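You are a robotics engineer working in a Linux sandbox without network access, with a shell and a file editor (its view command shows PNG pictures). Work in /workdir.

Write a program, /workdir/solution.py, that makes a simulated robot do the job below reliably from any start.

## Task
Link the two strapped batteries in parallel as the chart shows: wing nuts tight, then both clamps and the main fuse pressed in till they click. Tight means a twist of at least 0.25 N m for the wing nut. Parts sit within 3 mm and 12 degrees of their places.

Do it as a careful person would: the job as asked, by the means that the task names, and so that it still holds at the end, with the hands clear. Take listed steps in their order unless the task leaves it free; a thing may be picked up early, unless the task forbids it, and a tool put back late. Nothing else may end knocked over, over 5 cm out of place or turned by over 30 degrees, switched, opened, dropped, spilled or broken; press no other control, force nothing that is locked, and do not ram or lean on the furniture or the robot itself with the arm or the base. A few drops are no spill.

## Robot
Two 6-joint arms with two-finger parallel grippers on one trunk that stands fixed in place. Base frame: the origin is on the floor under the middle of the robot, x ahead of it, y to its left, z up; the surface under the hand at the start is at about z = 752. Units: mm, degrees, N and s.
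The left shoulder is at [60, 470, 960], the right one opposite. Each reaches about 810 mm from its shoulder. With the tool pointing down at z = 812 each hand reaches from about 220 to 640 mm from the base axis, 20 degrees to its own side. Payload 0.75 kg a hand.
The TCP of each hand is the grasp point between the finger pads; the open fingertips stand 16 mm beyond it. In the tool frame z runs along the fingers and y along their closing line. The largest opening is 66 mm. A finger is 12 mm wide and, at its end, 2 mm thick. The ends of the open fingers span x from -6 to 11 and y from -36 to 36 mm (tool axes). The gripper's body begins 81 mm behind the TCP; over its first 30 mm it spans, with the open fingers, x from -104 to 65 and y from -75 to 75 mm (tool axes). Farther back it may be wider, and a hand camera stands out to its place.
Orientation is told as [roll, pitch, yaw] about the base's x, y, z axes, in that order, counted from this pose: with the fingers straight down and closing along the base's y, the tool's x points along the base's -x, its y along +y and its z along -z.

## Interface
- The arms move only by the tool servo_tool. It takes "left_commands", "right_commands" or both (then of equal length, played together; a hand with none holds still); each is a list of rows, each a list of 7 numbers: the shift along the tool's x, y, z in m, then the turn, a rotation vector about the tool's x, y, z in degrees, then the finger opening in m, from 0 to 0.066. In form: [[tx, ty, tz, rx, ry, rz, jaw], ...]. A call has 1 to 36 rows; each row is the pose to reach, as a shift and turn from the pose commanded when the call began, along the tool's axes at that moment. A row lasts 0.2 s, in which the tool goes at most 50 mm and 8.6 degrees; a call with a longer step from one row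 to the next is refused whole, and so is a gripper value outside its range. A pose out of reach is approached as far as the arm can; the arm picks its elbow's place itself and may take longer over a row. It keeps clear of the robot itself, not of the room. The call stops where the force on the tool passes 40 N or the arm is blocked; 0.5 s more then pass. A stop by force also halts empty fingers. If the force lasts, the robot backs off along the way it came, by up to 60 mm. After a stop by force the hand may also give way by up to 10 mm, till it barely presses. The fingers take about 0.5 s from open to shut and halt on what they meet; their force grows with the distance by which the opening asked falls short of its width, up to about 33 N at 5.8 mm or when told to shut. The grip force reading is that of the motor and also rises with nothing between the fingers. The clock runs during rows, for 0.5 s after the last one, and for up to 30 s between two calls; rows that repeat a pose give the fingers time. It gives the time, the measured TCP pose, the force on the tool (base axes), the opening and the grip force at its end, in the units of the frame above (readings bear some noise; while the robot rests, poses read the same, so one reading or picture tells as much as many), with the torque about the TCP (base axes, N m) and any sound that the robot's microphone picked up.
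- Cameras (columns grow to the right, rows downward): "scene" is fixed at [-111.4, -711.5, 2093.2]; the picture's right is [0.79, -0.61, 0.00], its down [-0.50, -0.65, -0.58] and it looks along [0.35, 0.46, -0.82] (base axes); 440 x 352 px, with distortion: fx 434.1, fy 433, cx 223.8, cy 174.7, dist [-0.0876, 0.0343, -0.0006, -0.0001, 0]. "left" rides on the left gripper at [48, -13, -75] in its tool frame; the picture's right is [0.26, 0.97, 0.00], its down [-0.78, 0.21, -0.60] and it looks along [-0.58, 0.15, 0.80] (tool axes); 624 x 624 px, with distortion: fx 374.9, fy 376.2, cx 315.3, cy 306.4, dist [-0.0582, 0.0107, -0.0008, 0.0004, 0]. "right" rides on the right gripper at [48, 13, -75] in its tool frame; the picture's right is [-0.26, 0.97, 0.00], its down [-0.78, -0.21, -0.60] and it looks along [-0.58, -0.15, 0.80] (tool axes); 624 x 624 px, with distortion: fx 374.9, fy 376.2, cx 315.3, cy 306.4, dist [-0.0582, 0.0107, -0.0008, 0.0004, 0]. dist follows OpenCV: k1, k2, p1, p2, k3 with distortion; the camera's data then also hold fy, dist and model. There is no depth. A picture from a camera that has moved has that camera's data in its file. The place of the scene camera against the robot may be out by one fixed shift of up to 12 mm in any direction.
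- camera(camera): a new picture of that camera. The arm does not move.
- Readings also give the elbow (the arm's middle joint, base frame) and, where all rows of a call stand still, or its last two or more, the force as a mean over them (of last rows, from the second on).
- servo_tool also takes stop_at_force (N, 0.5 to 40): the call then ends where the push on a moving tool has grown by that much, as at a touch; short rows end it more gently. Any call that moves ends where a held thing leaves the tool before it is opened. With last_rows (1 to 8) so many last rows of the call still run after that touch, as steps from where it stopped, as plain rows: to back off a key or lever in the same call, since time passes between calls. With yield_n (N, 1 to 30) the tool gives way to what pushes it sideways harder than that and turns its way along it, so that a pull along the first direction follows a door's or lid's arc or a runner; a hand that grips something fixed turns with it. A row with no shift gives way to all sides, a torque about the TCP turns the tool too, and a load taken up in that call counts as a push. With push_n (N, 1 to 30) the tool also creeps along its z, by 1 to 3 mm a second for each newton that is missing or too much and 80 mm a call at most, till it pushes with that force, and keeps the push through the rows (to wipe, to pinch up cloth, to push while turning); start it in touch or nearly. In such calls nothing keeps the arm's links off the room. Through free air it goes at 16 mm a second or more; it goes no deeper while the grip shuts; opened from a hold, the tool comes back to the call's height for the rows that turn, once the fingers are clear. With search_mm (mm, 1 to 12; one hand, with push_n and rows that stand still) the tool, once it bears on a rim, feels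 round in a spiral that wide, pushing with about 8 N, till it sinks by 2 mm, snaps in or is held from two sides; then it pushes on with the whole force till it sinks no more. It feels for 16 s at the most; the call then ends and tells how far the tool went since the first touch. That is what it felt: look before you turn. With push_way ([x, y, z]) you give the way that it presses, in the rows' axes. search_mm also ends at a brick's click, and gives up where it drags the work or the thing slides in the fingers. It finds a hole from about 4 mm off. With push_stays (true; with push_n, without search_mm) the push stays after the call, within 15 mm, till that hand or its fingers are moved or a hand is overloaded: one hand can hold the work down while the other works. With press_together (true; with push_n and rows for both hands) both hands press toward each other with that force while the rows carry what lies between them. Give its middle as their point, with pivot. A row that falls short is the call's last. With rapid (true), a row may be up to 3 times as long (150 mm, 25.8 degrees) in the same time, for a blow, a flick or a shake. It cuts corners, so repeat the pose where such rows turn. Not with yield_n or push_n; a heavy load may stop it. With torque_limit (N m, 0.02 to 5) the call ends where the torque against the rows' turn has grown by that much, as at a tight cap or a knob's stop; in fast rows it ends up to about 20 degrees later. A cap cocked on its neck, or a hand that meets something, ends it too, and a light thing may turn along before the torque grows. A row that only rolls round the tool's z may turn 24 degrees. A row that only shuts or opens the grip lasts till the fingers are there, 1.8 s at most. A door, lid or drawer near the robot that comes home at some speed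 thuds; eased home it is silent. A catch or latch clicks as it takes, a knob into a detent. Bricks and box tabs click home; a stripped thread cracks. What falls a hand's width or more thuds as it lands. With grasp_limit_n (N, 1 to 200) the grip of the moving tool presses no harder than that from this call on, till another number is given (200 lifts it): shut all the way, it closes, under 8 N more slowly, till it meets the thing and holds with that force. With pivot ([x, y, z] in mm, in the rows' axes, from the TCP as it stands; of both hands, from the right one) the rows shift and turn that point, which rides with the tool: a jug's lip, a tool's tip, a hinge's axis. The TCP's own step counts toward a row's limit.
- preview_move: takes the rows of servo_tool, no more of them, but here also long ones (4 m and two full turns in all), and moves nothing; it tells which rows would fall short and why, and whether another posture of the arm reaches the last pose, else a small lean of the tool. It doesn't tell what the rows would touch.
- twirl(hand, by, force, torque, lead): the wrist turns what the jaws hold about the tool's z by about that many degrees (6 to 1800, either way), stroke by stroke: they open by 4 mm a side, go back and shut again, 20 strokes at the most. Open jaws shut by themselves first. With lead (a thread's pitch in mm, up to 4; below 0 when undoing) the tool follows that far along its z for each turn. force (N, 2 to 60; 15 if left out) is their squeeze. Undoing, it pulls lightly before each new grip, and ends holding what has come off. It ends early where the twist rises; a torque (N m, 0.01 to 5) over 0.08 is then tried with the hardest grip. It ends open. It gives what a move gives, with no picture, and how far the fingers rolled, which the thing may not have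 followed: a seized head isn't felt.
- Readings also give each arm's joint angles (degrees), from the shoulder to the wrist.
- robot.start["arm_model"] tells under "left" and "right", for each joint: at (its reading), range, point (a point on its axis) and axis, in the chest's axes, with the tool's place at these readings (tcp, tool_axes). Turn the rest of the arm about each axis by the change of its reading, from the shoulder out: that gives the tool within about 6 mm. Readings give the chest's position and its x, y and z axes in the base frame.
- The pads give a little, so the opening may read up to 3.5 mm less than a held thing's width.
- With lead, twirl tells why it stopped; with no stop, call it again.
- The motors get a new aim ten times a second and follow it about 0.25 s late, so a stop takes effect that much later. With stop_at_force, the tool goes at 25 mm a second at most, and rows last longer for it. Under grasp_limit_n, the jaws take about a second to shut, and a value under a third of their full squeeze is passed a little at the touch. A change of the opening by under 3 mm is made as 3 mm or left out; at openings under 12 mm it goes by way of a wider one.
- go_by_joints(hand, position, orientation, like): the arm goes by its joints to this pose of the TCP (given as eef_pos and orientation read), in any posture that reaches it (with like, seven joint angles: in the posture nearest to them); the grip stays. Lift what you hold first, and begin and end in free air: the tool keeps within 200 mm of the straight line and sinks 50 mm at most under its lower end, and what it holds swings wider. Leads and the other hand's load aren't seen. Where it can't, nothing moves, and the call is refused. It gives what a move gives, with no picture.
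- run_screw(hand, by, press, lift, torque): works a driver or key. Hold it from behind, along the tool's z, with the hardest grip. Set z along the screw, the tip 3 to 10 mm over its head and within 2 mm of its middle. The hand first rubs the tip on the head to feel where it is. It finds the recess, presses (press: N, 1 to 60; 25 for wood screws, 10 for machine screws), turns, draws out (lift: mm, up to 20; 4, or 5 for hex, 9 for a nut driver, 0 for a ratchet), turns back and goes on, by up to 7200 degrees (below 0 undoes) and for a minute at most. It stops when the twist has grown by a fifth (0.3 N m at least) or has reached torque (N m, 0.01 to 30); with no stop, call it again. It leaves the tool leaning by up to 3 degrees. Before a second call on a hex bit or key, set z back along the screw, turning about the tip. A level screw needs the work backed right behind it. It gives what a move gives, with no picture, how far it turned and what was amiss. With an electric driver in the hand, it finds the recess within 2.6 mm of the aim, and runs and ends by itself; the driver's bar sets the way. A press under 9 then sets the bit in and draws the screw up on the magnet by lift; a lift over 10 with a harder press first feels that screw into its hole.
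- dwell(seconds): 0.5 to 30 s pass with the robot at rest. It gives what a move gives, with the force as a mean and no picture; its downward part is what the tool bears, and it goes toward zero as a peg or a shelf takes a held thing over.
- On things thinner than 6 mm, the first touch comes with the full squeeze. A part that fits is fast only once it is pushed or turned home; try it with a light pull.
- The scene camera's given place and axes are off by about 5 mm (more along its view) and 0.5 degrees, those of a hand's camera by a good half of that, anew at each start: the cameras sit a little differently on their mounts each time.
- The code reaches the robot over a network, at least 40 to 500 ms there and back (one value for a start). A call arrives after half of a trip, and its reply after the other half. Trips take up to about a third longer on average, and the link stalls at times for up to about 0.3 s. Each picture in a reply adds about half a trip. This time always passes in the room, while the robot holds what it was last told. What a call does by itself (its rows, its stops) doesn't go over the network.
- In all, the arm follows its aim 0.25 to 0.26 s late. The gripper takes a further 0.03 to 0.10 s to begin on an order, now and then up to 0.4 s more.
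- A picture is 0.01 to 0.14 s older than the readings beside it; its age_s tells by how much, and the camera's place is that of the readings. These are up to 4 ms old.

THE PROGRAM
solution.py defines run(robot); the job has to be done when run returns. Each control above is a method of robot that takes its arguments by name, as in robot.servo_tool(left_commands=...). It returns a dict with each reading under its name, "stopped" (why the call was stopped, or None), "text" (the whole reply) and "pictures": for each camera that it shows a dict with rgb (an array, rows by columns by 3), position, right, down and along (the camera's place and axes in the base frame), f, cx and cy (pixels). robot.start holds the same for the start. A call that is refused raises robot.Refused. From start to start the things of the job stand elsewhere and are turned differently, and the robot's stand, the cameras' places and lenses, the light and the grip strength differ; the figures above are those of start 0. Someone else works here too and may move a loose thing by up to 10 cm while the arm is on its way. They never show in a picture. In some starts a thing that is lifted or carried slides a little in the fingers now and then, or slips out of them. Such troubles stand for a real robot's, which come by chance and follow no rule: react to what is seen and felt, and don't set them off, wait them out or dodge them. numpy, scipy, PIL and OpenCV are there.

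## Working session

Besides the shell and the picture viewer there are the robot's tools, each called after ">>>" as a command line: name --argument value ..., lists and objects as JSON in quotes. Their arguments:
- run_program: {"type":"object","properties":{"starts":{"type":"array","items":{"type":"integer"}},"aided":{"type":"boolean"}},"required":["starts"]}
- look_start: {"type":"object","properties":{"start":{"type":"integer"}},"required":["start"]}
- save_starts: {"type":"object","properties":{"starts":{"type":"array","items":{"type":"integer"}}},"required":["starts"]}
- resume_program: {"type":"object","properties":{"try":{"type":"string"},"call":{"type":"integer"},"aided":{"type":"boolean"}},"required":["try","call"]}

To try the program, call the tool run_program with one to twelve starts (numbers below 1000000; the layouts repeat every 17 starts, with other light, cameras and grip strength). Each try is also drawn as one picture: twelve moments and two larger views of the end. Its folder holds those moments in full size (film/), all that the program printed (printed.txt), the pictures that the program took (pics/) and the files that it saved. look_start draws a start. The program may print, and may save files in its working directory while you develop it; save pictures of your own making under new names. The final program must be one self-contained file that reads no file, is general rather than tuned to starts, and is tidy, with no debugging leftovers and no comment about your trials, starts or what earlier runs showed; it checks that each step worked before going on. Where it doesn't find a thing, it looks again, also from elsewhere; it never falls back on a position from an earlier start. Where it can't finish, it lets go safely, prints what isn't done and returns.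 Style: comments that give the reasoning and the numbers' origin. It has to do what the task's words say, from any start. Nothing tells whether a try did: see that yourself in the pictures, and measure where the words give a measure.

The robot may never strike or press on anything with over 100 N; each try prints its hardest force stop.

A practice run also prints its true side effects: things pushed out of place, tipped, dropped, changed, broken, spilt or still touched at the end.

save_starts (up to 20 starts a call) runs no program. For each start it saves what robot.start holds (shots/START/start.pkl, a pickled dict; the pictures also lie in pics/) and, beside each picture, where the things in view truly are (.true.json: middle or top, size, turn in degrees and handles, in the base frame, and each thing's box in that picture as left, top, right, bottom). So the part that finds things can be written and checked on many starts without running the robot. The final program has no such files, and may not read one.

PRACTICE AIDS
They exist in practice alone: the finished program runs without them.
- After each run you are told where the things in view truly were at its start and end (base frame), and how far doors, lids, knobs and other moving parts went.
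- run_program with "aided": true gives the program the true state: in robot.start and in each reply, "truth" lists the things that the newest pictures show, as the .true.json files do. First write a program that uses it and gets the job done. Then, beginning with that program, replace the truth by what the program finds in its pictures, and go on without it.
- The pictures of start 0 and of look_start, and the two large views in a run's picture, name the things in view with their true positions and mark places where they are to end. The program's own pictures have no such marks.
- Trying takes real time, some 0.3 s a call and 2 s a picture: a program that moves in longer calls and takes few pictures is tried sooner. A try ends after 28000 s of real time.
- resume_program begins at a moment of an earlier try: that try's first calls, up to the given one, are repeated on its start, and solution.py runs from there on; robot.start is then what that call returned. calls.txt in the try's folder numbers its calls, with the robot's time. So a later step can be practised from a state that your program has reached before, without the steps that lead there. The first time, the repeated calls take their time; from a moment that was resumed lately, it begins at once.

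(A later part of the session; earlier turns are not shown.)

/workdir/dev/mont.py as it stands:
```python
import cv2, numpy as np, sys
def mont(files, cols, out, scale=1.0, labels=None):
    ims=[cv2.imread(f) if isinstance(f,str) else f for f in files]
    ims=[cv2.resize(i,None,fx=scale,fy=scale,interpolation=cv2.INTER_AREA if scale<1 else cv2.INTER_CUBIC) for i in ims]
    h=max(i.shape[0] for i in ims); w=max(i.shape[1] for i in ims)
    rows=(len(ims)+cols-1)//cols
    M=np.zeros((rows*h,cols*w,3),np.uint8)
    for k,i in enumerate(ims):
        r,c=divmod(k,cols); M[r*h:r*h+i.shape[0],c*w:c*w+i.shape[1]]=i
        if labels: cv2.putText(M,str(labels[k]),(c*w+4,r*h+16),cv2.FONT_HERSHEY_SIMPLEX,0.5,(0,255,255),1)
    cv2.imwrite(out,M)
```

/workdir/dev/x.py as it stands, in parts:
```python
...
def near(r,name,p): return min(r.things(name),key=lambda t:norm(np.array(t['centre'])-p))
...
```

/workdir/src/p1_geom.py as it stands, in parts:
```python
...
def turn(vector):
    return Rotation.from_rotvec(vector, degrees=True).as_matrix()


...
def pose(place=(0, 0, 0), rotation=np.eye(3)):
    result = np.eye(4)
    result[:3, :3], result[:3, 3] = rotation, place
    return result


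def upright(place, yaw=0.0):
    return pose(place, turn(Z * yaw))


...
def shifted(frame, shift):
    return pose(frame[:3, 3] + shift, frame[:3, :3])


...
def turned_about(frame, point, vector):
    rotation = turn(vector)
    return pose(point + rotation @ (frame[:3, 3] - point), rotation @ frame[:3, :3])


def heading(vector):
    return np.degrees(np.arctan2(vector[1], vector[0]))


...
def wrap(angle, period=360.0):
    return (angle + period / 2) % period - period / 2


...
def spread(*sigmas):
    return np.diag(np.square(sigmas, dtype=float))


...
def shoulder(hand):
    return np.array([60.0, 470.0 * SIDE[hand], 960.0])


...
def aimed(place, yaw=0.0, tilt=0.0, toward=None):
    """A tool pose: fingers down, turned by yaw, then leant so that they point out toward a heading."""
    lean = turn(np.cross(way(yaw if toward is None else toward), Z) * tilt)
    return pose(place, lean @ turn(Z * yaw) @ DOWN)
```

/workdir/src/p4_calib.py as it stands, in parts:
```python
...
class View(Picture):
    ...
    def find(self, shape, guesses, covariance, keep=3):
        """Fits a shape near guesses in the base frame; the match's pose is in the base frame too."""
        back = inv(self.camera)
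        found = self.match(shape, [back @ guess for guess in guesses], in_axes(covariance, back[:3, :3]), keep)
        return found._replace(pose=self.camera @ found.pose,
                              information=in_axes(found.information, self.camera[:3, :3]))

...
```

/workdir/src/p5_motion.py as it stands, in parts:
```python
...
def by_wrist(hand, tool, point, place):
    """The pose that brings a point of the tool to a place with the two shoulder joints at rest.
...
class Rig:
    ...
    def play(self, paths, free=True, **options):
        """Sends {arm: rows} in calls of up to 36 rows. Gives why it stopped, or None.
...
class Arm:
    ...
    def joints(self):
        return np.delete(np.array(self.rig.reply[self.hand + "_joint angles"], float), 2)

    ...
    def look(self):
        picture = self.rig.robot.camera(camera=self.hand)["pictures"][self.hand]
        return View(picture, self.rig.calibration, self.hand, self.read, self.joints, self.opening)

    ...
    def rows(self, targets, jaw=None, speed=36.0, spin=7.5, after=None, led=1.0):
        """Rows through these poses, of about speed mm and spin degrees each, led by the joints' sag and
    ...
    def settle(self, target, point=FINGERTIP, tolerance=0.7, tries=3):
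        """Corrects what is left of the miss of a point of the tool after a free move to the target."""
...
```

```bash
cd /workdir; cat src/p4_calib.py src/p6_job.py dev/x.py dev/harness.py dev/use.sh dev/o.sh dev/show.py dev/lib.py dev/e15.py
```

```text
# ------------------------------------------------------------------ calibration
# The motors read each joint with a fixed error (degrees at the wrist), and each hand camera sits a
# few mm off its given place. A Kalman filter learns both, with the batteries' pose, from every
# picture that shows the batteries or the fingers.

ARM_NOISE = spread(0.5, 0.5, 0.5, 0.12, 0.12, 0.12)     # what fixed errors leave unexplained


class Calibration:
    JOINTS = {"left": slice(0, 6), "right": slice(12, 18)}
    MOUNT = {"left": slice(6, 12), "right": slice(18, 24)}
    BANK = slice(24, 28)                                # x, y, z and yaw of the battery pair

    def __init__(self, mounts):
        self.given_mounts = mounts
        # The task puts the batteries' tray at about z = 752; they are 166 mm high.
        self.state = np.r_[np.zeros(24), 450.0, 0.0, 918.0, 0.0]
        arm = [0.6, 0.7, 0.9, 2.5, 2.5, 2.5, 2.5, 2.5, 2.5, 0.35, 0.35, 0.35]
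        self.covariance = spread(*arm, *arm, 150, 150, 3, 5)

    def true_tool(self, hand, read, joints, state=None):
        errors = (self.state if state is None else state)[self.JOINTS[hand]]
        return forward(hand, joints + errors) @ inv(forward(hand, joints)) @ read

    def read_tool(self, hand, tool):
        """What the motors read when the tool truly has this pose."""
        joints = backward(hand, tool)
        return forward(hand, joints - self.state[self.JOINTS[hand]]) @ inv(forward(hand, joints)) @ tool

    def mount(self, hand, state=None):
        return nudged(self.given_mounts[hand], (self.state if state is None else state)[self.MOUNT[hand]])

    def bank(self, state=None):
        x, y, z, yaw = (self.state if state is None else state)[self.BANK]
        return upright((x, y, z), yaw)

    def _slope(self, model, state):
        frame = model(state)
        steps = 1e-3 * np.eye(len(state))
        return frame, np.array([change_to(frame, model(state + step)) for step in steps]).T / 1e-3

    def expect(self, model):
        """The pose that model(state) gives, with its covariance."""
        frame, slope = self._slope(model, self.state)
        return frame, slope @ self.covariance @ slope.T

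    def learn(self, model, match, noise):
        """Takes in a measured pose, unless it lies far outside what is known (6 sigma)."""
        weight = match.information @ inv(np.eye(6) + noise @ match.information)
        known, state = inv(self.covariance), self.state
        for _ in range(3):
            frame, slope = self._slope(model, state)
            total = known + slope.T @ weight @ slope
            miss = change_to(frame, match.pose)
            step = np.linalg.solve(total, slope.T @ weight @ miss + known @ (self.state - state))
            state, miss = state + step, miss - slope @ step
        surprise = miss @ weight @ miss + (state - self.state) @ known @ (state - self.state)
        if surprise < 36:
            self.state, self.covariance = state, inv(total)
        return surprise < 36


class View(Picture):
    """A hand camera's picture, placed in the base frame by the calibration."""

    def __init__(self, data, calibration, hand, read, joints, opening):
        super().__init__(data)
        self.calibration, self.hand, self.read, self.joints = calibration, hand, read, joints
        self.fingers = finger_shape(opening)
        self._place()

    def _camera(self, state=None):
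        return (self.calibration.true_tool(self.hand, self.read, self.joints, state)
                @ self.calibration.mount(self.hand, state))

    def _place(self):
        self.tool = self.calibration.true_tool(self.hand, self.read, self.joints)
        self.camera = self._camera()
        self.screens[:1] = [(self.fingers, inv(self.calibration.mount(self.hand)), 1.0)]

    def learn_fingers(self):
        """Measures the camera's seat on the fingers' outline; that needs a light ground behind them."""
        def model(state):
            return inv(self.calibration.mount(self.hand, state))
        guess, covariance = self.calibration.expect(model)
        noise = spread(0.2, 0.2, 0.3, 0.5, 0.5, 0.5)
        screens, self.screens = self.screens, []
        found = self.match(self.fingers, [guess], covariance + noise)
        self.screens = screens
        learnt = found.share > 0.5 and self.calibration.learn(model, found, noise)
        self._place()
        return learnt

    def _bank_model(self, state):
        return inv(self._camera(state)) @ self.calibration.bank(state)

    def bank_match(self, start=None):
        guess, covariance = self.calibration.expect(self._bank_model)
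        covariance = covariance + 4 * carried(ARM_NOISE, guess[:3, 3])
        if start is not None:
            return self.refine(BATTERIES, self.refine(BATTERIES, start, guess, covariance, 16).pose,
                               guess, covariance, 6)
        return self.match(BATTERIES, [guess], covariance)

    def learn_bank(self, found=None):
        found = found or self.bank_match()
        learnt = (found.share > 0.45 and found.count > 20 and self.calibration.learn(
            self._bank_model, found, carried(ARM_NOISE, found.pose[:3, 3])))
        self._place()
        return learnt

    def find(self, shape, guesses, covariance, keep=3):
        """Fits a shape near guesses in the base frame; the match's pose is in the base frame too."""
        back = inv(self.camera)
        found = self.match(shape, [back @ guess for guess in guesses], in_axes(covariance, back[:3, :3]), keep)
        return found._replace(pose=self.camera @ found.pose,
                              information=in_axes(found.information, self.camera[:3, :3]))

    def on_level(self, pixels, height):
        """Where the rays through these pixels meet a level plane."""
        rays = self.rays(pixels) @ self.camera[:3, :3].T
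        return self.camera[:3, 3] + rays * (height - self.camera[2, 3]) / np.minimum(rays[:, 2:], -1e-3)

    def colour_masks(self):
        """Red and yellow pixels, judged by hue so that the light's strength doesn't matter."""
        r, g, b = cv2.GaussianBlur(self.rgb.astype(np.float32), (0, 0), 1.0).transpose(2, 0, 1)
        red = (r > 1.55 * g + 8) & (g - b < 0.25 * (r - b))
        yellow = (g > 1.4 * b + 8) & (r > 0.95 * g) & (r < 1.6 * g)
        return red, yellow

    def first_bank_match(self):
        """Finds the batteries anywhere in the picture by their two brass washers on red plates."""
        red, yellow = self.colour_masks()
        count, _, stats, centres = cv2.connectedComponentsWithStats(yellow.astype(np.uint8))
        washers = []
        for (left, top, width, height, area), centre in zip(stats[1:], centres[1:]):
            around = np.s_[max(0, top - 8):top + height + 8, max(0, left - 8):left + width + 8]
            if area > 50 and red[around].mean() > 0.15:
                washers.append(self.on_level(centre, self.calibration.bank()[2, 3])[0])
        best = None
        for left in washers:
            for right in washers:
                yaw = heading(left - right) - 90
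                if abs(norm(left - right) - 2 * TERMINAL_Y) < 35 and abs(yaw) < 30:
                    start = upright((left + right) / 2 + way(yaw) * STUD_X, yaw)
                    # A camera that is not yet calibrated misjudges the distance; the washers' spacing tells it.
                    start = inv(self.camera) @ start
                    middle = at(start, -X * STUD_X)
                    found = self.bank_match(shifted(start, middle * (2 * TERMINAL_Y / norm(left - right) - 1)))
                    if best is None or found.count > best.count:
                        best = found
        return best


# ------------------------------------------------------------------ the job

TRAVEL_Z = 1030.0


class Job:
    def __init__(self, robot):
        self.rig = Rig(robot)
        self.left, self.right = self.rig.left, self.rig.right

    @property
    def bank(self):
        return self.rig.calibration.bank()

    @property
    def table(self):
        return self.bank[2, 3] - TABLE_BELOW_WASHERS

    def park_pose(self, arm):
        return aimed((330, 430 * arm.side, 1070), yaw=0, tilt=0)

    def calibrate(self):
        self.rig.play({arm: arm.path([self.park_pose(arm)], jaw=66) for arm in (self.left, self.right)})
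        for arm in (self.left, self.right):
            view = arm.look()
            print('fingers', view.learn_fingers(), self.rig.calibration.state[Calibration.MOUNT[arm.hand]])
        for arm in (self.left, self.right):
            for y in (10, -70, 100):
                arm.go(aimed((285, y, 1130), yaw=-15 * arm.side, tilt=12))
                view = arm.look()
                found = view.first_bank_match()
                print('first', found and found[2:])
                if found and found.share > 0.7 and view.learn_bank(found):
                    break
            else:
                raise Trouble("the batteries were not found")
            s = arm.side
            for place, yaw, tilt, toward in (((-150, 110 * s, 130), -70 * s, 0, 0), ((-170, 90 * s, 90), 50 * s, 15, 50 * s),
                                             ((0, 130 * s, 90), -10 * s, 30, -35 * s), ((-160, 100 * s, 70), -15 * s, 5, 0)):
                arm.go(aimed(at(self.bank, place), yaw, tilt, toward))
                view = arm.look()
                found = view.bank_match()
                print('bank', round(found.share, 2), int(found.count), view.learn_bank(found), self.rig.calibration.state[24:], self.rig.calibration.state[Calibration.JOINTS[arm.hand]])
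            arm.go(self.park_pose(arm))
        print(self.rig.calibration.state, np.sqrt(np.diag(self.rig.calibration.covariance)))
from harness import *
FLIP=np.diag([-1,1,-1.])
def held_lug(a,v,colour,guess):
    m=v.find(LUGS[colour],[v.tool@guess],in_axes(spread(2,1,2,3,4,2),v.tool[:3,:3]))
    L=inv(v.tool)@m.pose;print('held',round(m.share,2),L[:3,3],turn_of(L[:3,:3]@FLIP));v.screens.append((LUGS[colour],inv(v.camera)@m.pose,1.))
    return L
def local(job,v,p):
    B=shifted(job.bank,0*Z);m=v.find(BATTERIES,[B],carried(spread(1,1,1,.25,.25,.4),B[:3,3]-at(B,p)))
    print('local',round(m.share,2),int(m.count),at(m.pose,p)-at(B,p));return m.pose
def tr(r,name): return [(t['centre'],t['yaw'],t['tilt']) for t in r.things(name)]
def st(a,label=''): print(label,'tool',a.tool[:3,3],'cmd-read',change_to(a.read,a.commanded),'F',a.force,'open',a.opening)
def near(r,name,p): return min(r.things(name),key=lambda t:norm(np.array(t['centre'])-p))
def tip(p,yaw,tilt=0,toward=None,x=4.):
    t=aimed((0,0,0),yaw,tilt,toward);return shifted(t,np.array(p,float)-t[:3,:3]@[x,0,16])
def held(a,v,shape,guess,sig=(1.5,1,1.5,2,4,3)):
    m=v.find(shape,[v.tool@guess],in_axes(spread(*sig),v.tool[:3,:3]))
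    L=inv(v.tool)@m.pose;print('held',round(m.share,2),L[:3,3],'chg',change_to(guess,L));v.screens.append((shape,inv(v.camera)@m.pose,1.))
    return L
def snd(a): return a.rig.reply['text']
import builtins,time,traceback,copyreg,io
from lib import *
import lib
class Proxy:
    def __init__(s,robot,n):
        s.strict=False;s._r=robot;s.n=n;s.start=robot.start;s.Refused=robot.Refused;s.log=[];s.job=None;s.truth=robot.start.get('truth');s.rec('start',None,robot.start)
    def rec(s,name,args,rep):
        r={k:v for k,v in rep.items() if k!='pictures'}
        r['pictures']={c:{k:v for k,v in p.items() if k!='rgb'} for c,p in rep.get('pictures',{}).items()}
        for c,p in rep.get('pictures',{}).items(): cv2.imwrite(f'im_{s.n:03d}_{c}.png',p['rgb'][...,::-1])
        s.log.append((s.n,name,args,r));s.truth=rep.get('truth') or s.truth
        with open('log2.pkl','ab') as f: pickle.dump(s.log[-1],f)
    def save(s):
        if s.job is None: return
        class Pk(pickle.Pickler):
            def persistent_id(p,o):
                if o is s: return 'robot'
                if isinstance(o,Picture) or (isinstance(o,np.ndarray) and o.size>50000): return 'none'
        with open('states.pkl','ab') as f:
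            b=io.BytesIO();Pk(b).dump(s.job);pickle.dump((s.n,b.getvalue()),f)
    def __getattr__(s,name):
        def f(**a):
            s.save()
            try: rep=getattr(s._r,name)(**a)
            except s.Refused as e: print('REFUSED',name,e);raise
            s.n+=1;s.rec(name,a,rep)
            extra=[l for l in rep['text'].split('\n') if not l.startswith(('left_','right_','time','chest','left joints','right joints','taken','stops so far'))]
            if extra: print('  <',name,' | '.join(extra))
            if s.strict and name=='servo_tool' and (rep.get('stopped') and not ('stop_at_force' in a or 'torque_limit' in a or 'search_mm' in a) or 'out of reach' in rep['text']): raise RuntimeError('strict')
            return rep
        return f
    def things(s,name): return [t for t in s.truth if t['name']==name]
def records(path):
    with open(path,'rb') as f:
        while True:
            try: yield pickle.load(f)
            except EOFError: return
def loadstate(run,call,robot=None):
    class Up(pickle.Unpickler):
        def persistent_load(p,i): return robot if i=='robot' else None
    return Up(io.BytesIO([b for n,b in records(run+'/states.pkl') if n==call][-1])).load()
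def launch(robot,main,run=None,call=0):
    out=open('out.txt','w');P=builtins.print;t0=time.time()
    r=Proxy(robot,call)
    def pr(*a,**k): P(f'[{r.n} t{r.job.rig.reply["time"] if r.job else 0:.0f}]',*a,file=out,flush=True)
    builtins.print=pr
    try:
        r.job=loadstate('/workdir/runs/'+run,call,r) if run else Job(r)
        for a in (r.job.left,r.job.right):
            if not hasattr(a,'doubt'): a.lose_track()
        main(r.job,r)
    except Exception: P(traceback.format_exc(),file=out,flush=True);P('EXCEPTION')
    finally: r.save();pr('real',round(time.time()-t0));builtins.print=P
def views(run,calls=None):
    """rebuild Views of a run from its saved states"""
    run=glob.glob(f'/workdir/runs/{run}*')[0];St=dict(records(run+'/states.pkl'))
    class Up(pickle.Unpickler):
        def persistent_load(p,i): return None
    for n,name,a,r in records(run+'/log2.pkl'):
        if name=='camera' and a['camera']!='scene' and (calls is None or n in calls):
            job=Up(io.BytesIO(St[n-1])).load();h=a['camera'];arm=getattr(job.rig,h)
            v=View({**r['pictures'][h],'rgb':cv2.imread(f'{run}/im_{n:03d}_{h}.png')[...,::-1]},job.rig.calibration,h,arm.read,arm.joints,arm.opening)
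            v.n=n;v.job=job;v.truth=r.get('truth');v.opening=arm.opening;yield v
#!/bin/bash
# use.sh EXP [RUN CALL]
R=None; [ -n "$2" ] && R="'$(basename $(ls -d /workdir/runs/$2*))'"
cat > /workdir/solution.py <<F
import sys; sys.path.insert(0,'/workdir/dev')
from harness import *
$(cat /workdir/dev/$1.py)
def run(robot): launch(robot,main,$R,${3:-0})
F
#!/bin/bash
R=$(ls -d /workdir/runs/${1}*|tail -1); echo $R; cut -c1-${2:-230} $R/out.txt | awk '{$1=$1};1' | grep -v '^File\|^\^\|^~' | head -${3:-70}
# show.py RUN [calls...] [-c u,v,half] [-s scale] [-n cols]
import sys,glob,cv2,numpy as np; sys.path.insert(0,'/workdir/dev')
from mont import mont
a=sys.argv[1:];o={}
while len(a)>2 and a[-2] in('-c','-s','-n'): o[a[-2]]=a[-1];a=a[:-2]
run=sorted(glob.glob('/workdir/runs/*'))[-1] if a[0]=='last' else glob.glob(f'/workdir/runs/{a[0]}*')[0]
F=sorted(glob.glob(run+'/im_*.png'),key=lambda f:int(f.split('im_')[1].split('_')[0]))
num=lambda f:int(f.split('im_')[1].split('_')[0])
if a[1:]:
    S=set()
    for x in a[1:]: S|=set(range(int(x.split('-')[0]),int(x.split('-')[-1])+1))
    F=[f for f in F if num(f) in S]
ims=[]
for f in F:
    im=cv2.imread(f);im=(255*(im/255.)**.75).astype(np.uint8)
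    if 'scene' not in f:
        im=cv2.rotate(im,cv2.ROTATE_180)
        if '-c' in o: u,v,h=map(int,o['-c'].split(','));im=im[max(0,v-h):v+h,max(0,u-h):u+h]
    ims.append(im)
mont(ims,int(o.get('-n',min(4,len(ims)))),'/workdir/view/a.png',float(o.get('-s',.6)),[f.split('im_')[1][:-4] for f in F])
import sys,pickle,glob,json,os
sys.path.insert(0,'/workdir/dev')
for _f in sorted(glob.glob('/workdir/src/p[0-9]*.py')): exec(compile(open(_f).read(),_f,'exec'))
from mont import mont
np.set_printoptions(linewidth=200,suppress=True,precision=2)
CAM=dict(f=374.9,fy=376.2,cx=315.3,cy=306.4,dist=[-0.0582,0.0107,-0.0008,0.0004,0])
def mkpic(bgr): return Picture({**CAM,'rgb':bgr[...,::-1]})
def draw(pic,items,centre=None,half=80,scale=3,gamma=.75):
    im=(255*(pic.rgb[...,::-1]/255.)**gamma).astype(np.uint8)
    if centre is None: c=np.array([312,312]);half=312
    else: c=np.round(centre).astype(int)
    o=c-half;M=np.array([[scale,0,-o[0]*scale],[0,scale,-o[1]*scale]],float);n=int(2*half*scale)
    im=cv2.warpAffine(im,M,(n,n),flags=cv2.INTER_CUBIC if scale>1 else cv2.INTER_AREA)
    for sh,fr in items:
        _,_,px,nm,kd=pic.outline(sh,fr)
        if not len(px): continue
        off,w=pic.edges(px,nm,kd,2)
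        for p,a,b in zip(px,off,w): cv2.circle(im,tuple(np.round((p-o)*scale*16).astype(int)),16 if scale>1.5 else 8,(0,255,0) if abs(a)<1 and b>.2 else (255,0,255),-1,cv2.LINE_AA,4)
    return cv2.rotate(im,cv2.ROTATE_180)
def fit_geometry(build,g0,views,prior,reaches=(8,5,3,2,2),gs=None,verbose=True):
    """views: list of [pic, frame(shape->cam)]; prior: per-view 6 sigmas; fits dict g and frames"""
    keys=list(g0);g=np.array([g0[k] for k in keys],float);G0=g.copy();F0=[v[1].copy() for v in views];n=len(g)
    gs=np.array([(gs or {}).get(k,5.) for k in keys])
    for reach in reaches:
        sh=build(dict(zip(keys,g)));alt=[]
        for k in range(n):
            for e in(1e-3,-1e-3):
                s2=build(dict(zip(keys,g+e*np.eye(n)[k])))
                if len(s2.samples(np.ones(3)*99)[0])==len(sh.samples(np.ones(3)*99)[0]): break
            alt.append((s2,e))
        rows=[]
        for pic,fr in views:
            idx,P,px,nm,kd=pic.outline(sh,fr)
            if len(idx)==0: rows.append((np.zeros((0,n)),np.zeros((0,6)),np.zeros(0),np.zeros(0)));continue
            off,w=pic.edges(px,nm,kd,reach);eye=inv(fr)[:3,3]
            Jg=np.array([((pic.pixels(at(fr,s2.samples(eye)[0][idx]))-px)*nm).sum(1)/e for s2,e in alt]).T.reshape(len(idx),n);Jg[abs(Jg)>50]=0
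            Jv=np.array([((pic.pixels(at(nudged(fr,1e-3*d),P))-px)*nm).sum(1)/1e-3 for d in np.eye(6)]).T
            rows.append((Jg,Jv,off,w))
        dx=np.zeros(n+6*len(views))
        for it in range(6):
            H=np.zeros((len(dx),)*2);b=np.zeros(len(dx));H[:n,:n]=np.diag(gs**-2.);b[:n]=(G0-g)/gs**2;rs=[]
            for i,(Jg,Jv,off,w) in enumerate(rows):
                ix=np.r_[:n,n+6*i:n+6*i+6];J=np.c_[Jg,Jv];r=off-J@dx[ix];ww=w/(1+(r/(reach/4 if it else reach))**2)/.7**2;rs+=list(r[w>.3])
                H[np.ix_(ix,ix)]+=J.T@(J*ww[:,None]);b[ix]+=J.T@(ww*off)
                W=prior(i,views[i][1]) if callable(prior) else np.diag(np.array(prior,float)**-2)
                H[np.ix_(ix[n:],ix[n:])]+=W;b[ix[n:]]+=W@change_to(views[i][1],F0[i])
            dx=np.linalg.solve(H,b)
        g+=dx[:n]
        for i,v in enumerate(views): v[1]=nudged(v[1],dx[n+6*i:n+6*i+6])
    sd=np.sqrt(np.diag(inv(H)))[:n]
    if verbose: print('med|r|',np.median(np.abs(rs)).round(2),' '.join(f'{k}={a:.2f}({s:.2f})' for k,a,s in zip(keys,g,sd)))
    return dict(zip(keys,g))
def loadlog(run):
    """list of dict(k,hand,bgr,read,data,tool,mount)"""
    from base0 import rpy
    L=pickle.load(open(run+'/log.pkl','rb'));V=[]
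    for k,(n,a,r) in enumerate(L):
        if 'left_eef_pos' in r: last=r
        for h in HANDS:
            if h in r.get('pictures',{}):
                c=r['pictures'][h];tool=pose(last[h+'_eef_pos'],rpy(*last[h+'_orientation']))
                cam=pose(c['position'],Rotation.from_matrix(np.array([c['right'],c['down'],c['along']]).T).as_matrix())
                V.append(dict(k=k,hand=h,file=f'{run}/im_{k:03d}_{h}.png',read=last,data=c,tool=tool,cam=cam,mount=inv(tool)@cam,jaw=last[h+'_gripper_width'],truth=r.get('truth')))
    return V
from x import *
def main(job,r):
    a=job.right;r.strict=True;P=np.array([0,0,16.])
    S=at(job.B,[135,-100,0.]);hd=heading(S-shoulder('right'));U,V=way(hd),way(hd+90)
    def rep(l): print(l,'P',turn(-Z*hd)@(at(a.tool,P)-S),'miss',turn(-Z*hd)@(at(a.aim,P)-at(a.tool,P)),'F',a.force,'T',a.torque,a.opening,a.joints[5])
    def nut(z):
        v=a.look();t=near(r,'wing nut',S);m=v.find(NUT,[upright(S+Z*z,t['yaw'])],spread(1.5,1.5,1.5,1,1,2));print('   nut',t['foot_top_z'][0]-922,t['yaw'],'a=%.0f'%wrap(hd-t['yaw'],180),round(m.share,2),m.pose[:3,3]-S);return m.pose[2,3]-S[2]
    zb=10.9;S=S+[.6,1.9,0];LED=np.array([0,1,0,0,0,0])
    def F(tilt,roll,lift=0):
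        c=aimed((0,0,0),hd,tilt);c=shifted(c,S+Z*(zb+13+12*np.sin(np.radians(tilt)))-at(c,P))@pose(rotation=turn(Z*roll))
        return turned_about(c,shoulder('right'),-V*np.degrees(lift/norm(S-shoulder('right'))))
    a.go(shifted(a.tool,Z*10),jaw=28)
    for tilt in (40,47,33):
        a.go(F(tilt,-105,30),spin=20,rapid=True);a.go(F(tilt,-105,18));a.settle(F(tilt,-105,18),P);rep('tilt %d %.0f'%(tilt,stretch('right',a.tool)));rows=[]
        for k in range(4):
            rows=a.rows([F(tilt,-105),F(tilt,-11.7),F(tilt,105)],spin=24,speed=10,after=rows,led=LED);job.rig.play({a:rows},rapid=True,free=False);rep(k);zb=nut(zb-.6)
            rows=a.rows([F(tilt,85,9),F(tilt,62,18),F(tilt,-105,18)],spin=24,speed=20,led=LED)
        job.rig.play({a:rows},rapid=True)
```

```bash
cd /workdir
cat > dev/e16.py <<'E'
from x import *
def main(job,r):
    a=job.right;r.strict=True;C=np.array([-1,0,16.]);J=38
    S=at(job.B,[135,-100,0.])+[.6,1.9,0];sh=shoulder('right');hd=heading(S-sh);U,V=way(hd),way(hd+90);d=norm((S-sh)[:2])
    def rep(l): print(l,'C',turn(-Z*hd)@(at(a.tool,C)-S),'miss',turn(-Z*hd)@(at(a.aim,C)-at(a.tool,C)),'F',turn(-Z*hd)@a.force,a.opening,a.joints[:2])
    def nut(z):
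        v=a.look();t=near(r,'wing nut',S);m=v.find(NUT,[upright(S+Z*z,t['yaw'])],spread(1.5,1.5,1.5,1,1,2));print('   nut',round(t['foot_top_z'][0]-922,1),t['yaw'],'a=%.0f'%wrap(hd-t['yaw'],180),round(m.share,2),m.pose[:3,3]-S)
    zb=10.9;tilt=45
    base=aimed((0,0,0),hd,tilt);base=shifted(base,S+Z*(zb+19)-3*U-at(base,C))
    a.go(shifted(a.tool,Z*10),jaw=J);a.go(shifted(base,Z*20-20*U));a.go(shifted(base,-22*U));a.settle(shifted(base,-22*U),C);rep('start')
    base=a.tool
    def P(u,v,z):
        t=by_wrist('right',base,C,S+u*U+Z*z+V*((at(base,C)-S)@V));return turned_about(t,sh,Z*np.degrees((v-(at(base,C)-S)@V)/(d+u)))
    LED=np.array([1,0,1,1,1,1])
    def go(*w,speed=8): job.rig.play({a:a.rows([P(u,v,zb+19) for u,v in w],speed=speed,led=LED)},free=False)
    for k in range(3):
        go((-23,11.5-J/2),speed=14);rep('ready')
        go((15,11.5-J/2));rep('poke');nut(zb)
        go((-11,-5+J/2));rep('diag');nut(zb)
        go((-11,27+J/2));rep('sweep');nut(zb)
        go((-23,27+J/2));zb-=.625
E
dev/use.sh e16 023 116; ls runs | tail -5
```

```text
023_start0
024_start0
025_start0
026_start0
027_start0
```

>>> resume_program --try "023_start0" --call 116 --aided true

```text
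start 0: the program ran to its end; ended at 135 s after 30 calls; force stops 0; side effects: none; picture: runs/028_start0/film.png
truly, at the start (base frame, mm): red ring lug middle [266.0, -259.0, 746.0], turned -95.0 degrees; red ring lug middle [331.0, -409.0, 746.0], turned 141.0 degrees; black ring lug middle [315.0, 541.0, 746.0], turned -69.0 degrees; black ring lug middle [296.0, 379.0, 746.0], turned 55.0 degrees; wing nut middle [365.0, -215.0, 751.0], turned -33.0 degrees; wing nut middle [363.0, -319.0, 751.0], turned 14.0 degrees; red push-on clamp middle [630.0, -429.0, 752.0], turned 174.0 degrees; wing nut middle [411.0, 356.0, 751.0], turned -22.0 degrees; wing nut middle [363.0, 401.0, 751.0], turned 5.0 degrees; black push-on clamp middle [607.0, 566.0, 752.0], turned 5.0 degrees; main fuse middle [583.0, 501.0, 759.0], turned -3.0 degrees; red link middle [275.0, -344.0, 745.0]
truly, at the end (base frame, mm): red ring lug middle [302.0, 151.0, 929.0], turned -127.0 degrees; red ring lug middle [277.0, -11.0, 929.0], turned 109.0 degrees; black ring lug middle [315.0, 541.0, 746.0], turned -69.0 degrees; black ring lug middle [296.0, 379.0, 746.0], turned 55.0 degrees; wing nut middle [555.0, -30.0, 944.0], turned -56.0 degrees; red push-on clamp middle [630.0, -429.0, 752.0], turned 174.0 degrees; wing nut middle [411.0, 356.0, 751.0], turned -22.0 degrees; wing nut middle [363.0, 401.0, 751.0], turned 5.0 degrees; black push-on clamp middle [607.0, 566.0, 752.0], turned 5.0 degrees; main fuse middle [583.0, 501.0, 759.0], turned -3.0 degrees; red link middle [264.0, 74.0, 925.0]; battery chart middle [789.0, 70.0, 1003.0], turned -90.0 degrees; black link middle [331.0, 457.0, 745.0]; black feed middle [497.0, 467.0, 745.0]; red feed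 middle [491.0, -332.0, 745.0]; fuse rest middle [583.0, 499.0, 746.0], turned -3.0 degrees
```

```bash
cd /workdir; dev/o.sh; python3 dev/show.py last -s 0.55 -n 3
```

```text
/workdir/runs/028_start0
[122 t116] start C [-25.05 0.14 29.26] miss [ 0.05 -0.14 0.64] F [-1.46 -0.58 -0.6 ] 37.8 [41.4 28.8]
[123 t116] ready C [-25.02 -8.08 25.16] miss [1.97 0.58 4.74] F [ 3.73 -0.79 -0.5 ] 37.8 [40.7 28.8]
[124 t118] poke C [-6.85 -7.55 38.04] miss [0.75 0.79 0.98] F [3.6 1.47 0.4 ] 37.8 [40.7 28.8]
[125 t118] nut 11.0 -56.0 a=-82 0.7 [ 0.53 -0.39 9.67]
[126 t119] diag C [-11.36 14.06 30.26] miss [ 0.21 -0.06 -0.36] F [ 2.23 -0.66 -0.1 ] 37.8 [42.6 28.7]
[127 t119] nut 11.0 -56.0 a=-82 0.79 [ 0.23 -1.15 9.99]
[128 t121] sweep C [-13.26 46.9 30.07] miss [ 0.64 -0.94 -0.17] F [ 0.58 -1.46 -1. ] 37.8 [45.5 28.7]
[129 t121] nut 11.0 -56.0 a=-82 0.77 [ 0.34 -1.31 9.73]
[131 t123] ready C [-25.02 -9.11 25.48] miss [1.97 1.61 3.79] F [ 1.46 0.58 -1.1 ] 37.8 [40.6 28.8]
[132 t124] poke C [-7.53 -4.3 36.63] miss [ 1.39 -2.94 1.53] F [3.51 0.62 0.2 ] 37.8 [41. 28.7]
[133 t124] nut 11.0 -56.0 a=-82 0.74 [-0.45 -0.49 9.93]
[134 t126] diag C [-11.8 15.43 29.76] miss [ 0.65 -1.43 -0.49] F [-1.9 -0.18 -1.4 ] 37.8 [42.8 28.7]
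[135 t126] nut 11.0 -56.0 a=-82 0.81 [ 0.94 -0.77 9.67]
[136 t127] sweep C [-14.22 47.59 28.52] miss [ 1.6 -1.63 0.76] F [-2.19 -0.05 -0.7 ] 37.8 [45.6 28.7]
[137 t127] nut 11.0 -56.0 a=-82 0.79 [ 0.33 -1.21 9.73]
[139 t130] ready C [-23.78 -8.41 27.59] miss [0.73 0.91 1.06] F [ 0.89 -0.8 -0.5 ] 37.8 [40.7 28.7]
[140 t131] poke C [-7.57 -6.89 37.4 ] miss [ 0.97 -0.8 0.02] F [2.97 0.02 0.1 ] 37.8 [40.7 28.6]
[141 t131] nut 11.0 -56.0 a=-82 0.75 [ 0.3 -0.76 9.66]
[142 t133] diag C [-13.32 14.98 26.77] miss [ 2.15 -1.02 1.9 ] F [-1.04 -0.41 -1.3 ] 37.8 [42.7 28.6]
[143 t133] nut 11.0 -56.0 a=-82 0.79 [ 0.24 -0.29 9.56]
[144 t134] sweep C [-14.66 47.47 27.35] miss [ 2.02 -1.55 1.31] F [-1.39 -0.5 -1.7 ] 37.8 [45.6 28.6]
[145 t134] nut 11.0 -56.0 a=-82 0.79 [ 0.32 -0.63 9.69]
[146 t135] real 45
```

View /workdir/view/a.png

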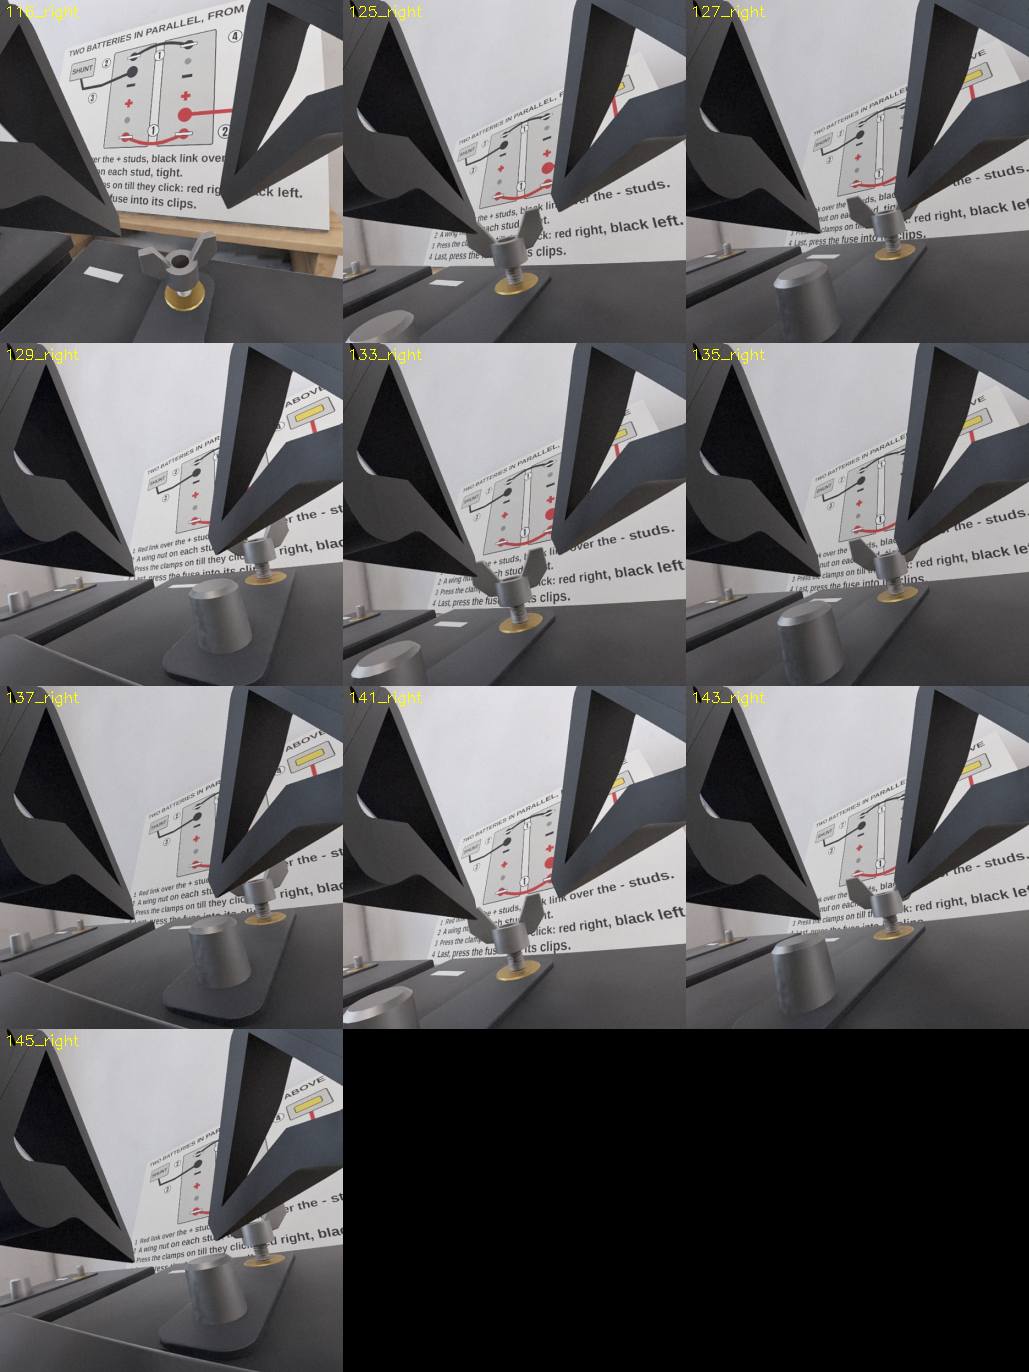

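```bash
cd /workdir
cat > dev/e16.py <<'E'
from x import *
def main(job,r):
    a=job.right;r.strict=True;C=np.array([-1,0,16.]);J=38
    S=at(job.B,[135,-100,0.])+[.6,1.9,0];sh=shoulder('right');hd=heading(S-sh);U,V=way(hd),way(hd+90);d=norm((S-sh)[:2])
    def rep(l): print(l,'C',turn(-Z*hd)@(at(a.tool,C)-S),'miss',turn(-Z*hd)@(at(a.aim,C)-at(a.tool,C)),'F',turn(-Z*hd)@a.force,a.opening,a.joints[:2])
    def nut(z):
        v=a.look();t=near(r,'wing nut',S);m=v.find(NUT,[upright(S+Z*z,t['yaw'])],spread(1.5,1.5,1.5,1,1,2));print('   nut',round(t['foot_top_z'][0]-922,1),t['yaw'],'a=%.0f'%wrap(hd-t['yaw'],180),round(m.share,2),m.pose[:3,3]-S)
    zb=10;tilt=45
    def P(u,v,z):
        t=aimed((0,0,0),hd,tilt);t=shifted(t,S+Z*z+u*U-at(t,C));return turned_about(t,sh,Z*np.degrees(v/(d+u)))
    a.go(shifted(a.tool,Z*10),jaw=J);a.go(P(-23,0,45));a.go(P(-23,0,29));a.go(P(-23,0,29));rep('start')
    def go(*w,speed=8): job.rig.play({a:a.rows([P(u,v,zb+19) for u,v in w],speed=speed)},free=False)
    for k in range(3):
        go((-23,11.5-J/2),speed=14);rep('ready')
        go((15,11.5-J/2));rep('poke');nut(zb)
        go((-11,-5+J/2));rep('diag');nut(zb)
        go((-11,27+J/2));rep('sweep');nut(zb)
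        go((-23,27+J/2));zb-=.625
E
dev/use.sh e16 023 116
```

```text
(no output)
```

>>> resume_program --try "023_start0" --call 116 --aided true

```text
start 0: the program ran to its end; ended at 136 s after 28 calls; force stops 0; side effects: none; picture: runs/029_start0/film.png
truly, at the start (base frame, mm): red ring lug middle [266.0, -259.0, 746.0], turned -95.0 degrees; red ring lug middle [331.0, -409.0, 746.0], turned 141.0 degrees; black ring lug middle [315.0, 541.0, 746.0], turned -69.0 degrees; black ring lug middle [296.0, 379.0, 746.0], turned 55.0 degrees; wing nut middle [365.0, -215.0, 751.0], turned -33.0 degrees; wing nut middle [363.0, -319.0, 751.0], turned 14.0 degrees; red push-on clamp middle [630.0, -429.0, 752.0], turned 174.0 degrees; wing nut middle [411.0, 356.0, 751.0], turned -22.0 degrees; wing nut middle [363.0, 401.0, 751.0], turned 5.0 degrees; black push-on clamp middle [607.0, 566.0, 752.0], turned 5.0 degrees; main fuse middle [583.0, 501.0, 759.0], turned -3.0 degrees; red link middle [275.0, -344.0, 745.0]
truly, at the end (base frame, mm): red ring lug middle [302.0, 151.0, 929.0], turned -127.0 degrees; red ring lug middle [277.0, -11.0, 929.0], turned 109.0 degrees; black ring lug middle [315.0, 541.0, 746.0], turned -69.0 degrees; black ring lug middle [296.0, 379.0, 746.0], turned 55.0 degrees; wing nut middle [555.0, -30.0, 943.0], turned 172.0 degrees; red push-on clamp middle [630.0, -429.0, 752.0], turned 174.0 degrees; wing nut middle [411.0, 356.0, 751.0], turned -22.0 degrees; wing nut middle [363.0, 401.0, 751.0], turned 5.0 degrees; black push-on clamp middle [607.0, 566.0, 752.0], turned 5.0 degrees; main fuse middle [583.0, 501.0, 759.0], turned -3.0 degrees; red link middle [264.0, 74.0, 925.0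]; battery chart middle [789.0, 70.0, 1003.0], turned -90.0 degrees; black link middle [331.0, 457.0, 745.0]; black feed middle [497.0, 467.0, 745.0]; red feed middle [491.0, -332.0, 745.0]; fuse rest middle [583.0, 499.0, 746.0], turned -3.0 degrees
```

```bash
cd /workdir; dev/o.sh; python3 dev/show.py last 117-200 -c 312,400,150 -s 0.9 -n 3
```

```text
/workdir/runs/029_start0
[120 t114] start C [-23.97 0.21 27.71] miss [ 0.97 -0.21 1.29] F [-4.3 0.9 -0.6] 37.8 [41.3 29.5]
[121 t115] ready C [-23.1 -8.58 28.59] miss [0.05 1.08 0.41] F [-1.28 0.07 0.7 ] 37.8 [40.6 29.5]
[122 t116] poke C [14.98 -1.91 29.53] miss [-0.02 -5.59 -0.53] F [-6.24 0.22 -0.5 ] 37.8 [41.3 37.6]
[123 t116] nut 11.0 -75.0 a=-63 0.72 [ 0.06 -1.01 9.89]
[124 t118] diag C [-10.29 4.77 27.17] miss [-0.86 9.23 1.83] F [ 7.45 -2.78 -0.4 ] 38.4 [41.8 32.3]
[125 t118] nut 11.0 -99.0 a=-39 0.75 [-0.17 -1.13 9.91]
[126 t120] sweep C [-11.28 22.95 27.14] miss [-1.34 23.01 1.86] F [ 1.03 -3.2 -1.1 ] 38.4 [43.4 32.2]
[127 t120] nut 10.0 -178.0 a=40 0.63 [ 0.36 -1.15 9.54]
[129 t122] ready C [-23.4 -8.69 27.44] miss [0.36 1.19 0.93] F [-3.02 -0.52 -0.6 ] 37.8 [40.5 29.6]
[130 t124] poke C [14.56 -1.78 27.54] miss [ 0.4 -5.72 0.84] F [-7.04 -0.81 -0.9 ] 37.8 [41.3 37.6]
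[131 t124] nut 10.0 105.0 a=-63 0.72 [-0.06 -1.38 9.18]
[132 t126] diag C [-11.61 4.83 26.49] miss [0.46 9.16 1.88] F [ 7.84 -2.19 -0.1 ] 38.2 [41.7 32. ]
[133 t126] nut 10.0 80.0 a=-38 0.71 [-0.28 -1.23 9.21]
[134 t127] sweep C [-12.96 25.29 26.97] miss [ 0.34 20.67 1.41] F [-0.57 -3.78 -1.2 ] 38.4 [43.7 31.9]
[135 t127] nut 10.0 -6.0 a=48 0.63 [ 0.35 -0.68 8.63]
[137 t130] ready C [-22.86 -9.19 26.67] miss [-0.18 1.69 1.08] F [-2.12 -0.12 1.9 ] 37.8 [40.5 29.7]
[138 t131] poke C [13.64 -1.97 28.32] miss [ 1.32 -5.53 -0.57] F [-6.83 -0.73 0.2 ] 37.8 [41.2 37.4]
[139 t131] nut 10.0 -77.0 a=-61 0.74 [ 0.09 -1.26 8.48]
[140 t133] diag C [-11.22 3.6 26.46] miss [ 0.07 10.4 1.29] F [ 7.32 -1.72 -1.4 ] 38.2 [41.7 32.1]
[141 t133] nut 9.0 -96.0 a=-42 0.72 [ 0.28 -0.94 8.5 ]
[142 t134] sweep C [-11.6 5.34 26.48] miss [-1.02 40.62 1.27] F [-0.8 -7.34 -1. ] 38.8 [42. 32.]
[143 t134] nut 9.0 -105.0 a=-33 0.73 [-0.18 -1.31 8.84]
[144 t136] real 59
```

View /workdir/view/a.png

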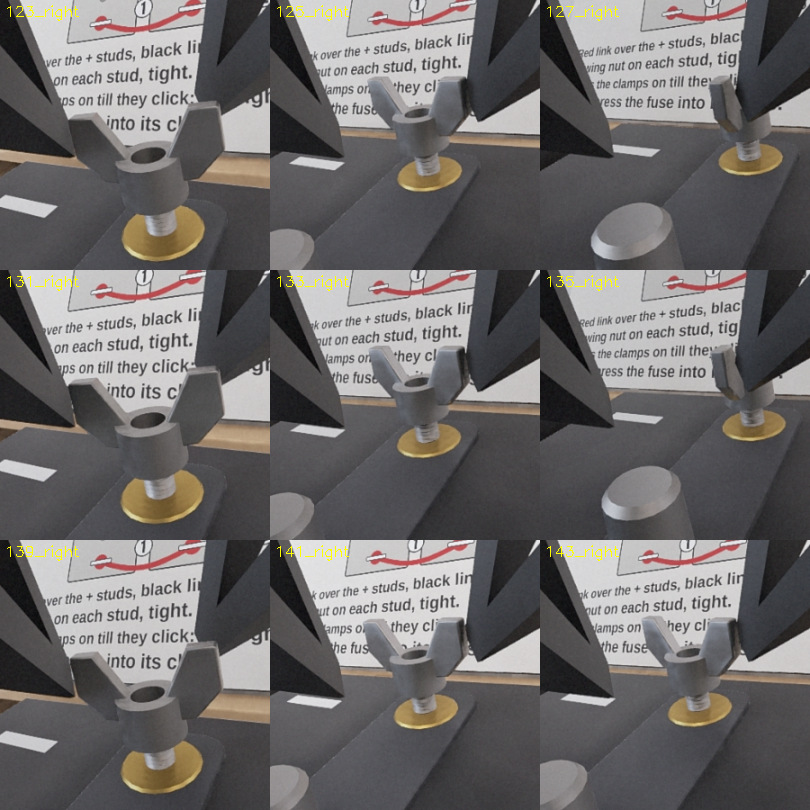

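```bash
cd /workdir
cat > dev/e16.py <<'E'
from x import *
def main(job,r):
    a=job.right;r.strict=True;C=np.array([-1,0,16.]);J=38
    S=at(job.B,[135,-100,0.])+[.6,1.9,0];sh=shoulder('right');hd=heading(S-sh);U,V=way(hd),way(hd+90);d=norm((S-sh)[:2])
    def rep(l): print(l,'C',turn(-Z*hd)@(at(a.tool,C)-S),'miss',turn(-Z*hd)@(at(a.aim,C)-at(a.tool,C)),'F',turn(-Z*hd)@a.force,a.opening)
    def nut(z):
        v=a.look();t=near(r,'wing nut',S);print('   nut',round(t['foot_top_z'][0]-922,1),t['yaw'],'a=%.0f'%wrap(hd-t['yaw'],180))
    zb=10;tilt=45
    def P(u,v,z):
        t=aimed((0,0,0),hd,tilt);t=shifted(t,S+Z*z+u*U-at(t,C));return turned_about(t,sh,Z*np.degrees(v/(d+u)))
    a.go(shifted(a.tool,Z*10),jaw=J);a.go(P(-23,0,45));a.go(P(-23,0,29));a.go(P(-23,0,29));rep('start')
    def go(*w,speed=8): job.rig.play({a:a.rows([P(u,v,zb+h) for u,v,h in w],speed=speed)},free=False)
    for k,(h,lead) in enumerate([(19,8),(19,15),(15,0),(15,8),(15,15),(12,8)]):
        print('h',h,'lead',lead)
        go((-23,11.5-J/2,19),speed=14)
        go((-16,11.5-J/2,h),(-3,11.5-J/2,h),(14,11.5-J/2-lead,h));rep('poke');nut(zb)
        go((12,8,h),(-11,36,19),(-11,50,19),speed=10);rep('sweep');nut(zb)
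        go((-23,40,19));zb-=.625
E
dev/use.sh e16 023 116
```

```text
(no output)
```

>>> resume_program --try "023_start0" --call 116 --aided true

```text
start 0: the program ran to its end; ended at 155 s after 40 calls; force stops 0; side effects: none; picture: runs/030_start0/film.png
truly, at the start (base frame, mm): red ring lug middle [266.0, -259.0, 746.0], turned -95.0 degrees; red ring lug middle [331.0, -409.0, 746.0], turned 141.0 degrees; black ring lug middle [315.0, 541.0, 746.0], turned -69.0 degrees; black ring lug middle [296.0, 379.0, 746.0], turned 55.0 degrees; wing nut middle [365.0, -215.0, 751.0], turned -33.0 degrees; wing nut middle [363.0, -319.0, 751.0], turned 14.0 degrees; red push-on clamp middle [630.0, -429.0, 752.0], turned 174.0 degrees; wing nut middle [411.0, 356.0, 751.0], turned -22.0 degrees; wing nut middle [363.0, 401.0, 751.0], turned 5.0 degrees; black push-on clamp middle [607.0, 566.0, 752.0], turned 5.0 degrees; main fuse middle [583.0, 501.0, 759.0], turned -3.0 degrees; red link middle [275.0, -344.0, 745.0]
truly, at the end (base frame, mm): red ring lug middle [302.0, 151.0, 929.0], turned -127.0 degrees; red ring lug middle [277.0, -11.0, 929.0], turned 109.0 degrees; black ring lug middle [315.0, 541.0, 746.0], turned -69.0 degrees; black ring lug middle [296.0, 379.0, 746.0], turned 55.0 degrees; wing nut middle [555.0, -30.0, 941.0], turned -23.0 degrees; red push-on clamp middle [630.0, -429.0, 752.0], turned 174.0 degrees; wing nut middle [411.0, 356.0, 751.0], turned -22.0 degrees; wing nut middle [363.0, 401.0, 751.0], turned 5.0 degrees; black push-on clamp middle [607.0, 566.0, 752.0], turned 5.0 degrees; main fuse middle [583.0, 501.0, 759.0], turned -3.0 degrees; red link middle [264.0, 74.0, 925.0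]; battery chart middle [789.0, 70.0, 1003.0], turned -90.0 degrees; black link middle [331.0, 457.0, 745.0]; black feed middle [497.0, 467.0, 745.0]; red feed middle [491.0, -332.0, 745.0]; fuse rest middle [583.0, 499.0, 746.0], turned -3.0 degrees
```

```bash
cd /workdir; dev/o.sh; python3 dev/show.py last 117-200 -c 312,400,150 -s 0.8 -n 4
```

```text
/workdir/runs/030_start0
[120 t114] start C [-23.72 1.06 28.04] miss [ 0.72 -1.06 0.96] F [-4.39 0.04 0.1 ] 37.8
[120 t114] h 19 lead 8
[122 t117] poke C [13. -9.87 27.53] miss [ 0.83 -5.63 1.47] F [-8.39 1.87 -1. ] 38.0
[123 t117] nut 11.0 -111.0 a=-27
[124 t119] sweep C [-11.72 24.43 26.85] miss [-1.19 25.52 2.15] F [ 2.73 -4.59 -0.9 ] 38.4
[125 t119] nut 10.0 170.0 a=52
[126 t120] h 19 lead 15
[128 t123] poke C [ 11.21 -12.25 26.41] miss [ 2.42 -10.24 1.96] F [-8.82 1.99 -1.1 ] 38.2
[129 t123] nut 10.0 65.0 a=-23
[130 t126] sweep C [-12.56 27.96 26.47] miss [-0.35 21.99 1.91] F [ 3.74 -2.27 -0.7 ] 38.2
[131 t126] nut 10.0 -18.0 a=60
[132 t127] h 15 lead 0
[134 t130] poke C [12.68 -1.67 23.66] miss [ 1.28 -5.83 0.09] F [-6.04 0.45 0.3 ] 37.8
[135 t130] nut 10.0 -74.0 a=-64
[136 t133] sweep C [-11.67 25.23 24.09] miss [-1.25 24.72 3.66] F [ 4.68 -2.72 -0.5 ] 38.4
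[137 t133] nut 9.0 167.0 a=55
[138 t134] h 15 lead 8
[140 t137] poke C [ 12.26 -10.12 20.54] miss [ 1.57 -5.38 2.58] F [-8.5 1.3 -1.1] 38.0
[141 t137] nut 9.0 70.0 a=-28
[142 t140] sweep C [-11.57 23.52 23.57] miss [-1.34 26.43 3.56] F [ 5.31 -3.81 -0.9 ] 38.4
[143 t140] nut 9.0 -5.0 a=47
[144 t141] h 15 lead 15
[146 t144] poke C [ 12.22 -12.09 19.93] miss [ 1.41 -10.41 2.57] F [-8.38 1.73 -0.2 ] 38.2
[147 t144] nut 8.0 -117.0 a=-21
[148 t147] sweep C [-11.22 23.3 23.75] miss [-1.69 26.65 2.75] F [ 5.51 -4.94 -1.6 ] 38.6
[149 t147] nut 8.0 177.0 a=45
[150 t148] h 12 lead 8
[152 t151] poke C [11.81 -9.33 16.76] miss [ 2.01 -6.17 2.11] F [-9.23 1.69 -0.5 ] 38.0
[153 t151] nut 8.0 73.0 a=-31
[154 t154] sweep C [-12.31 24.58 21.31] miss [-0.6 25.37 4.57] F [ 1.35 -3.89 -1.5 ] 38.4
[155 t154] nut 7.0 -8.0 a=50
[156 t155] real 89
```

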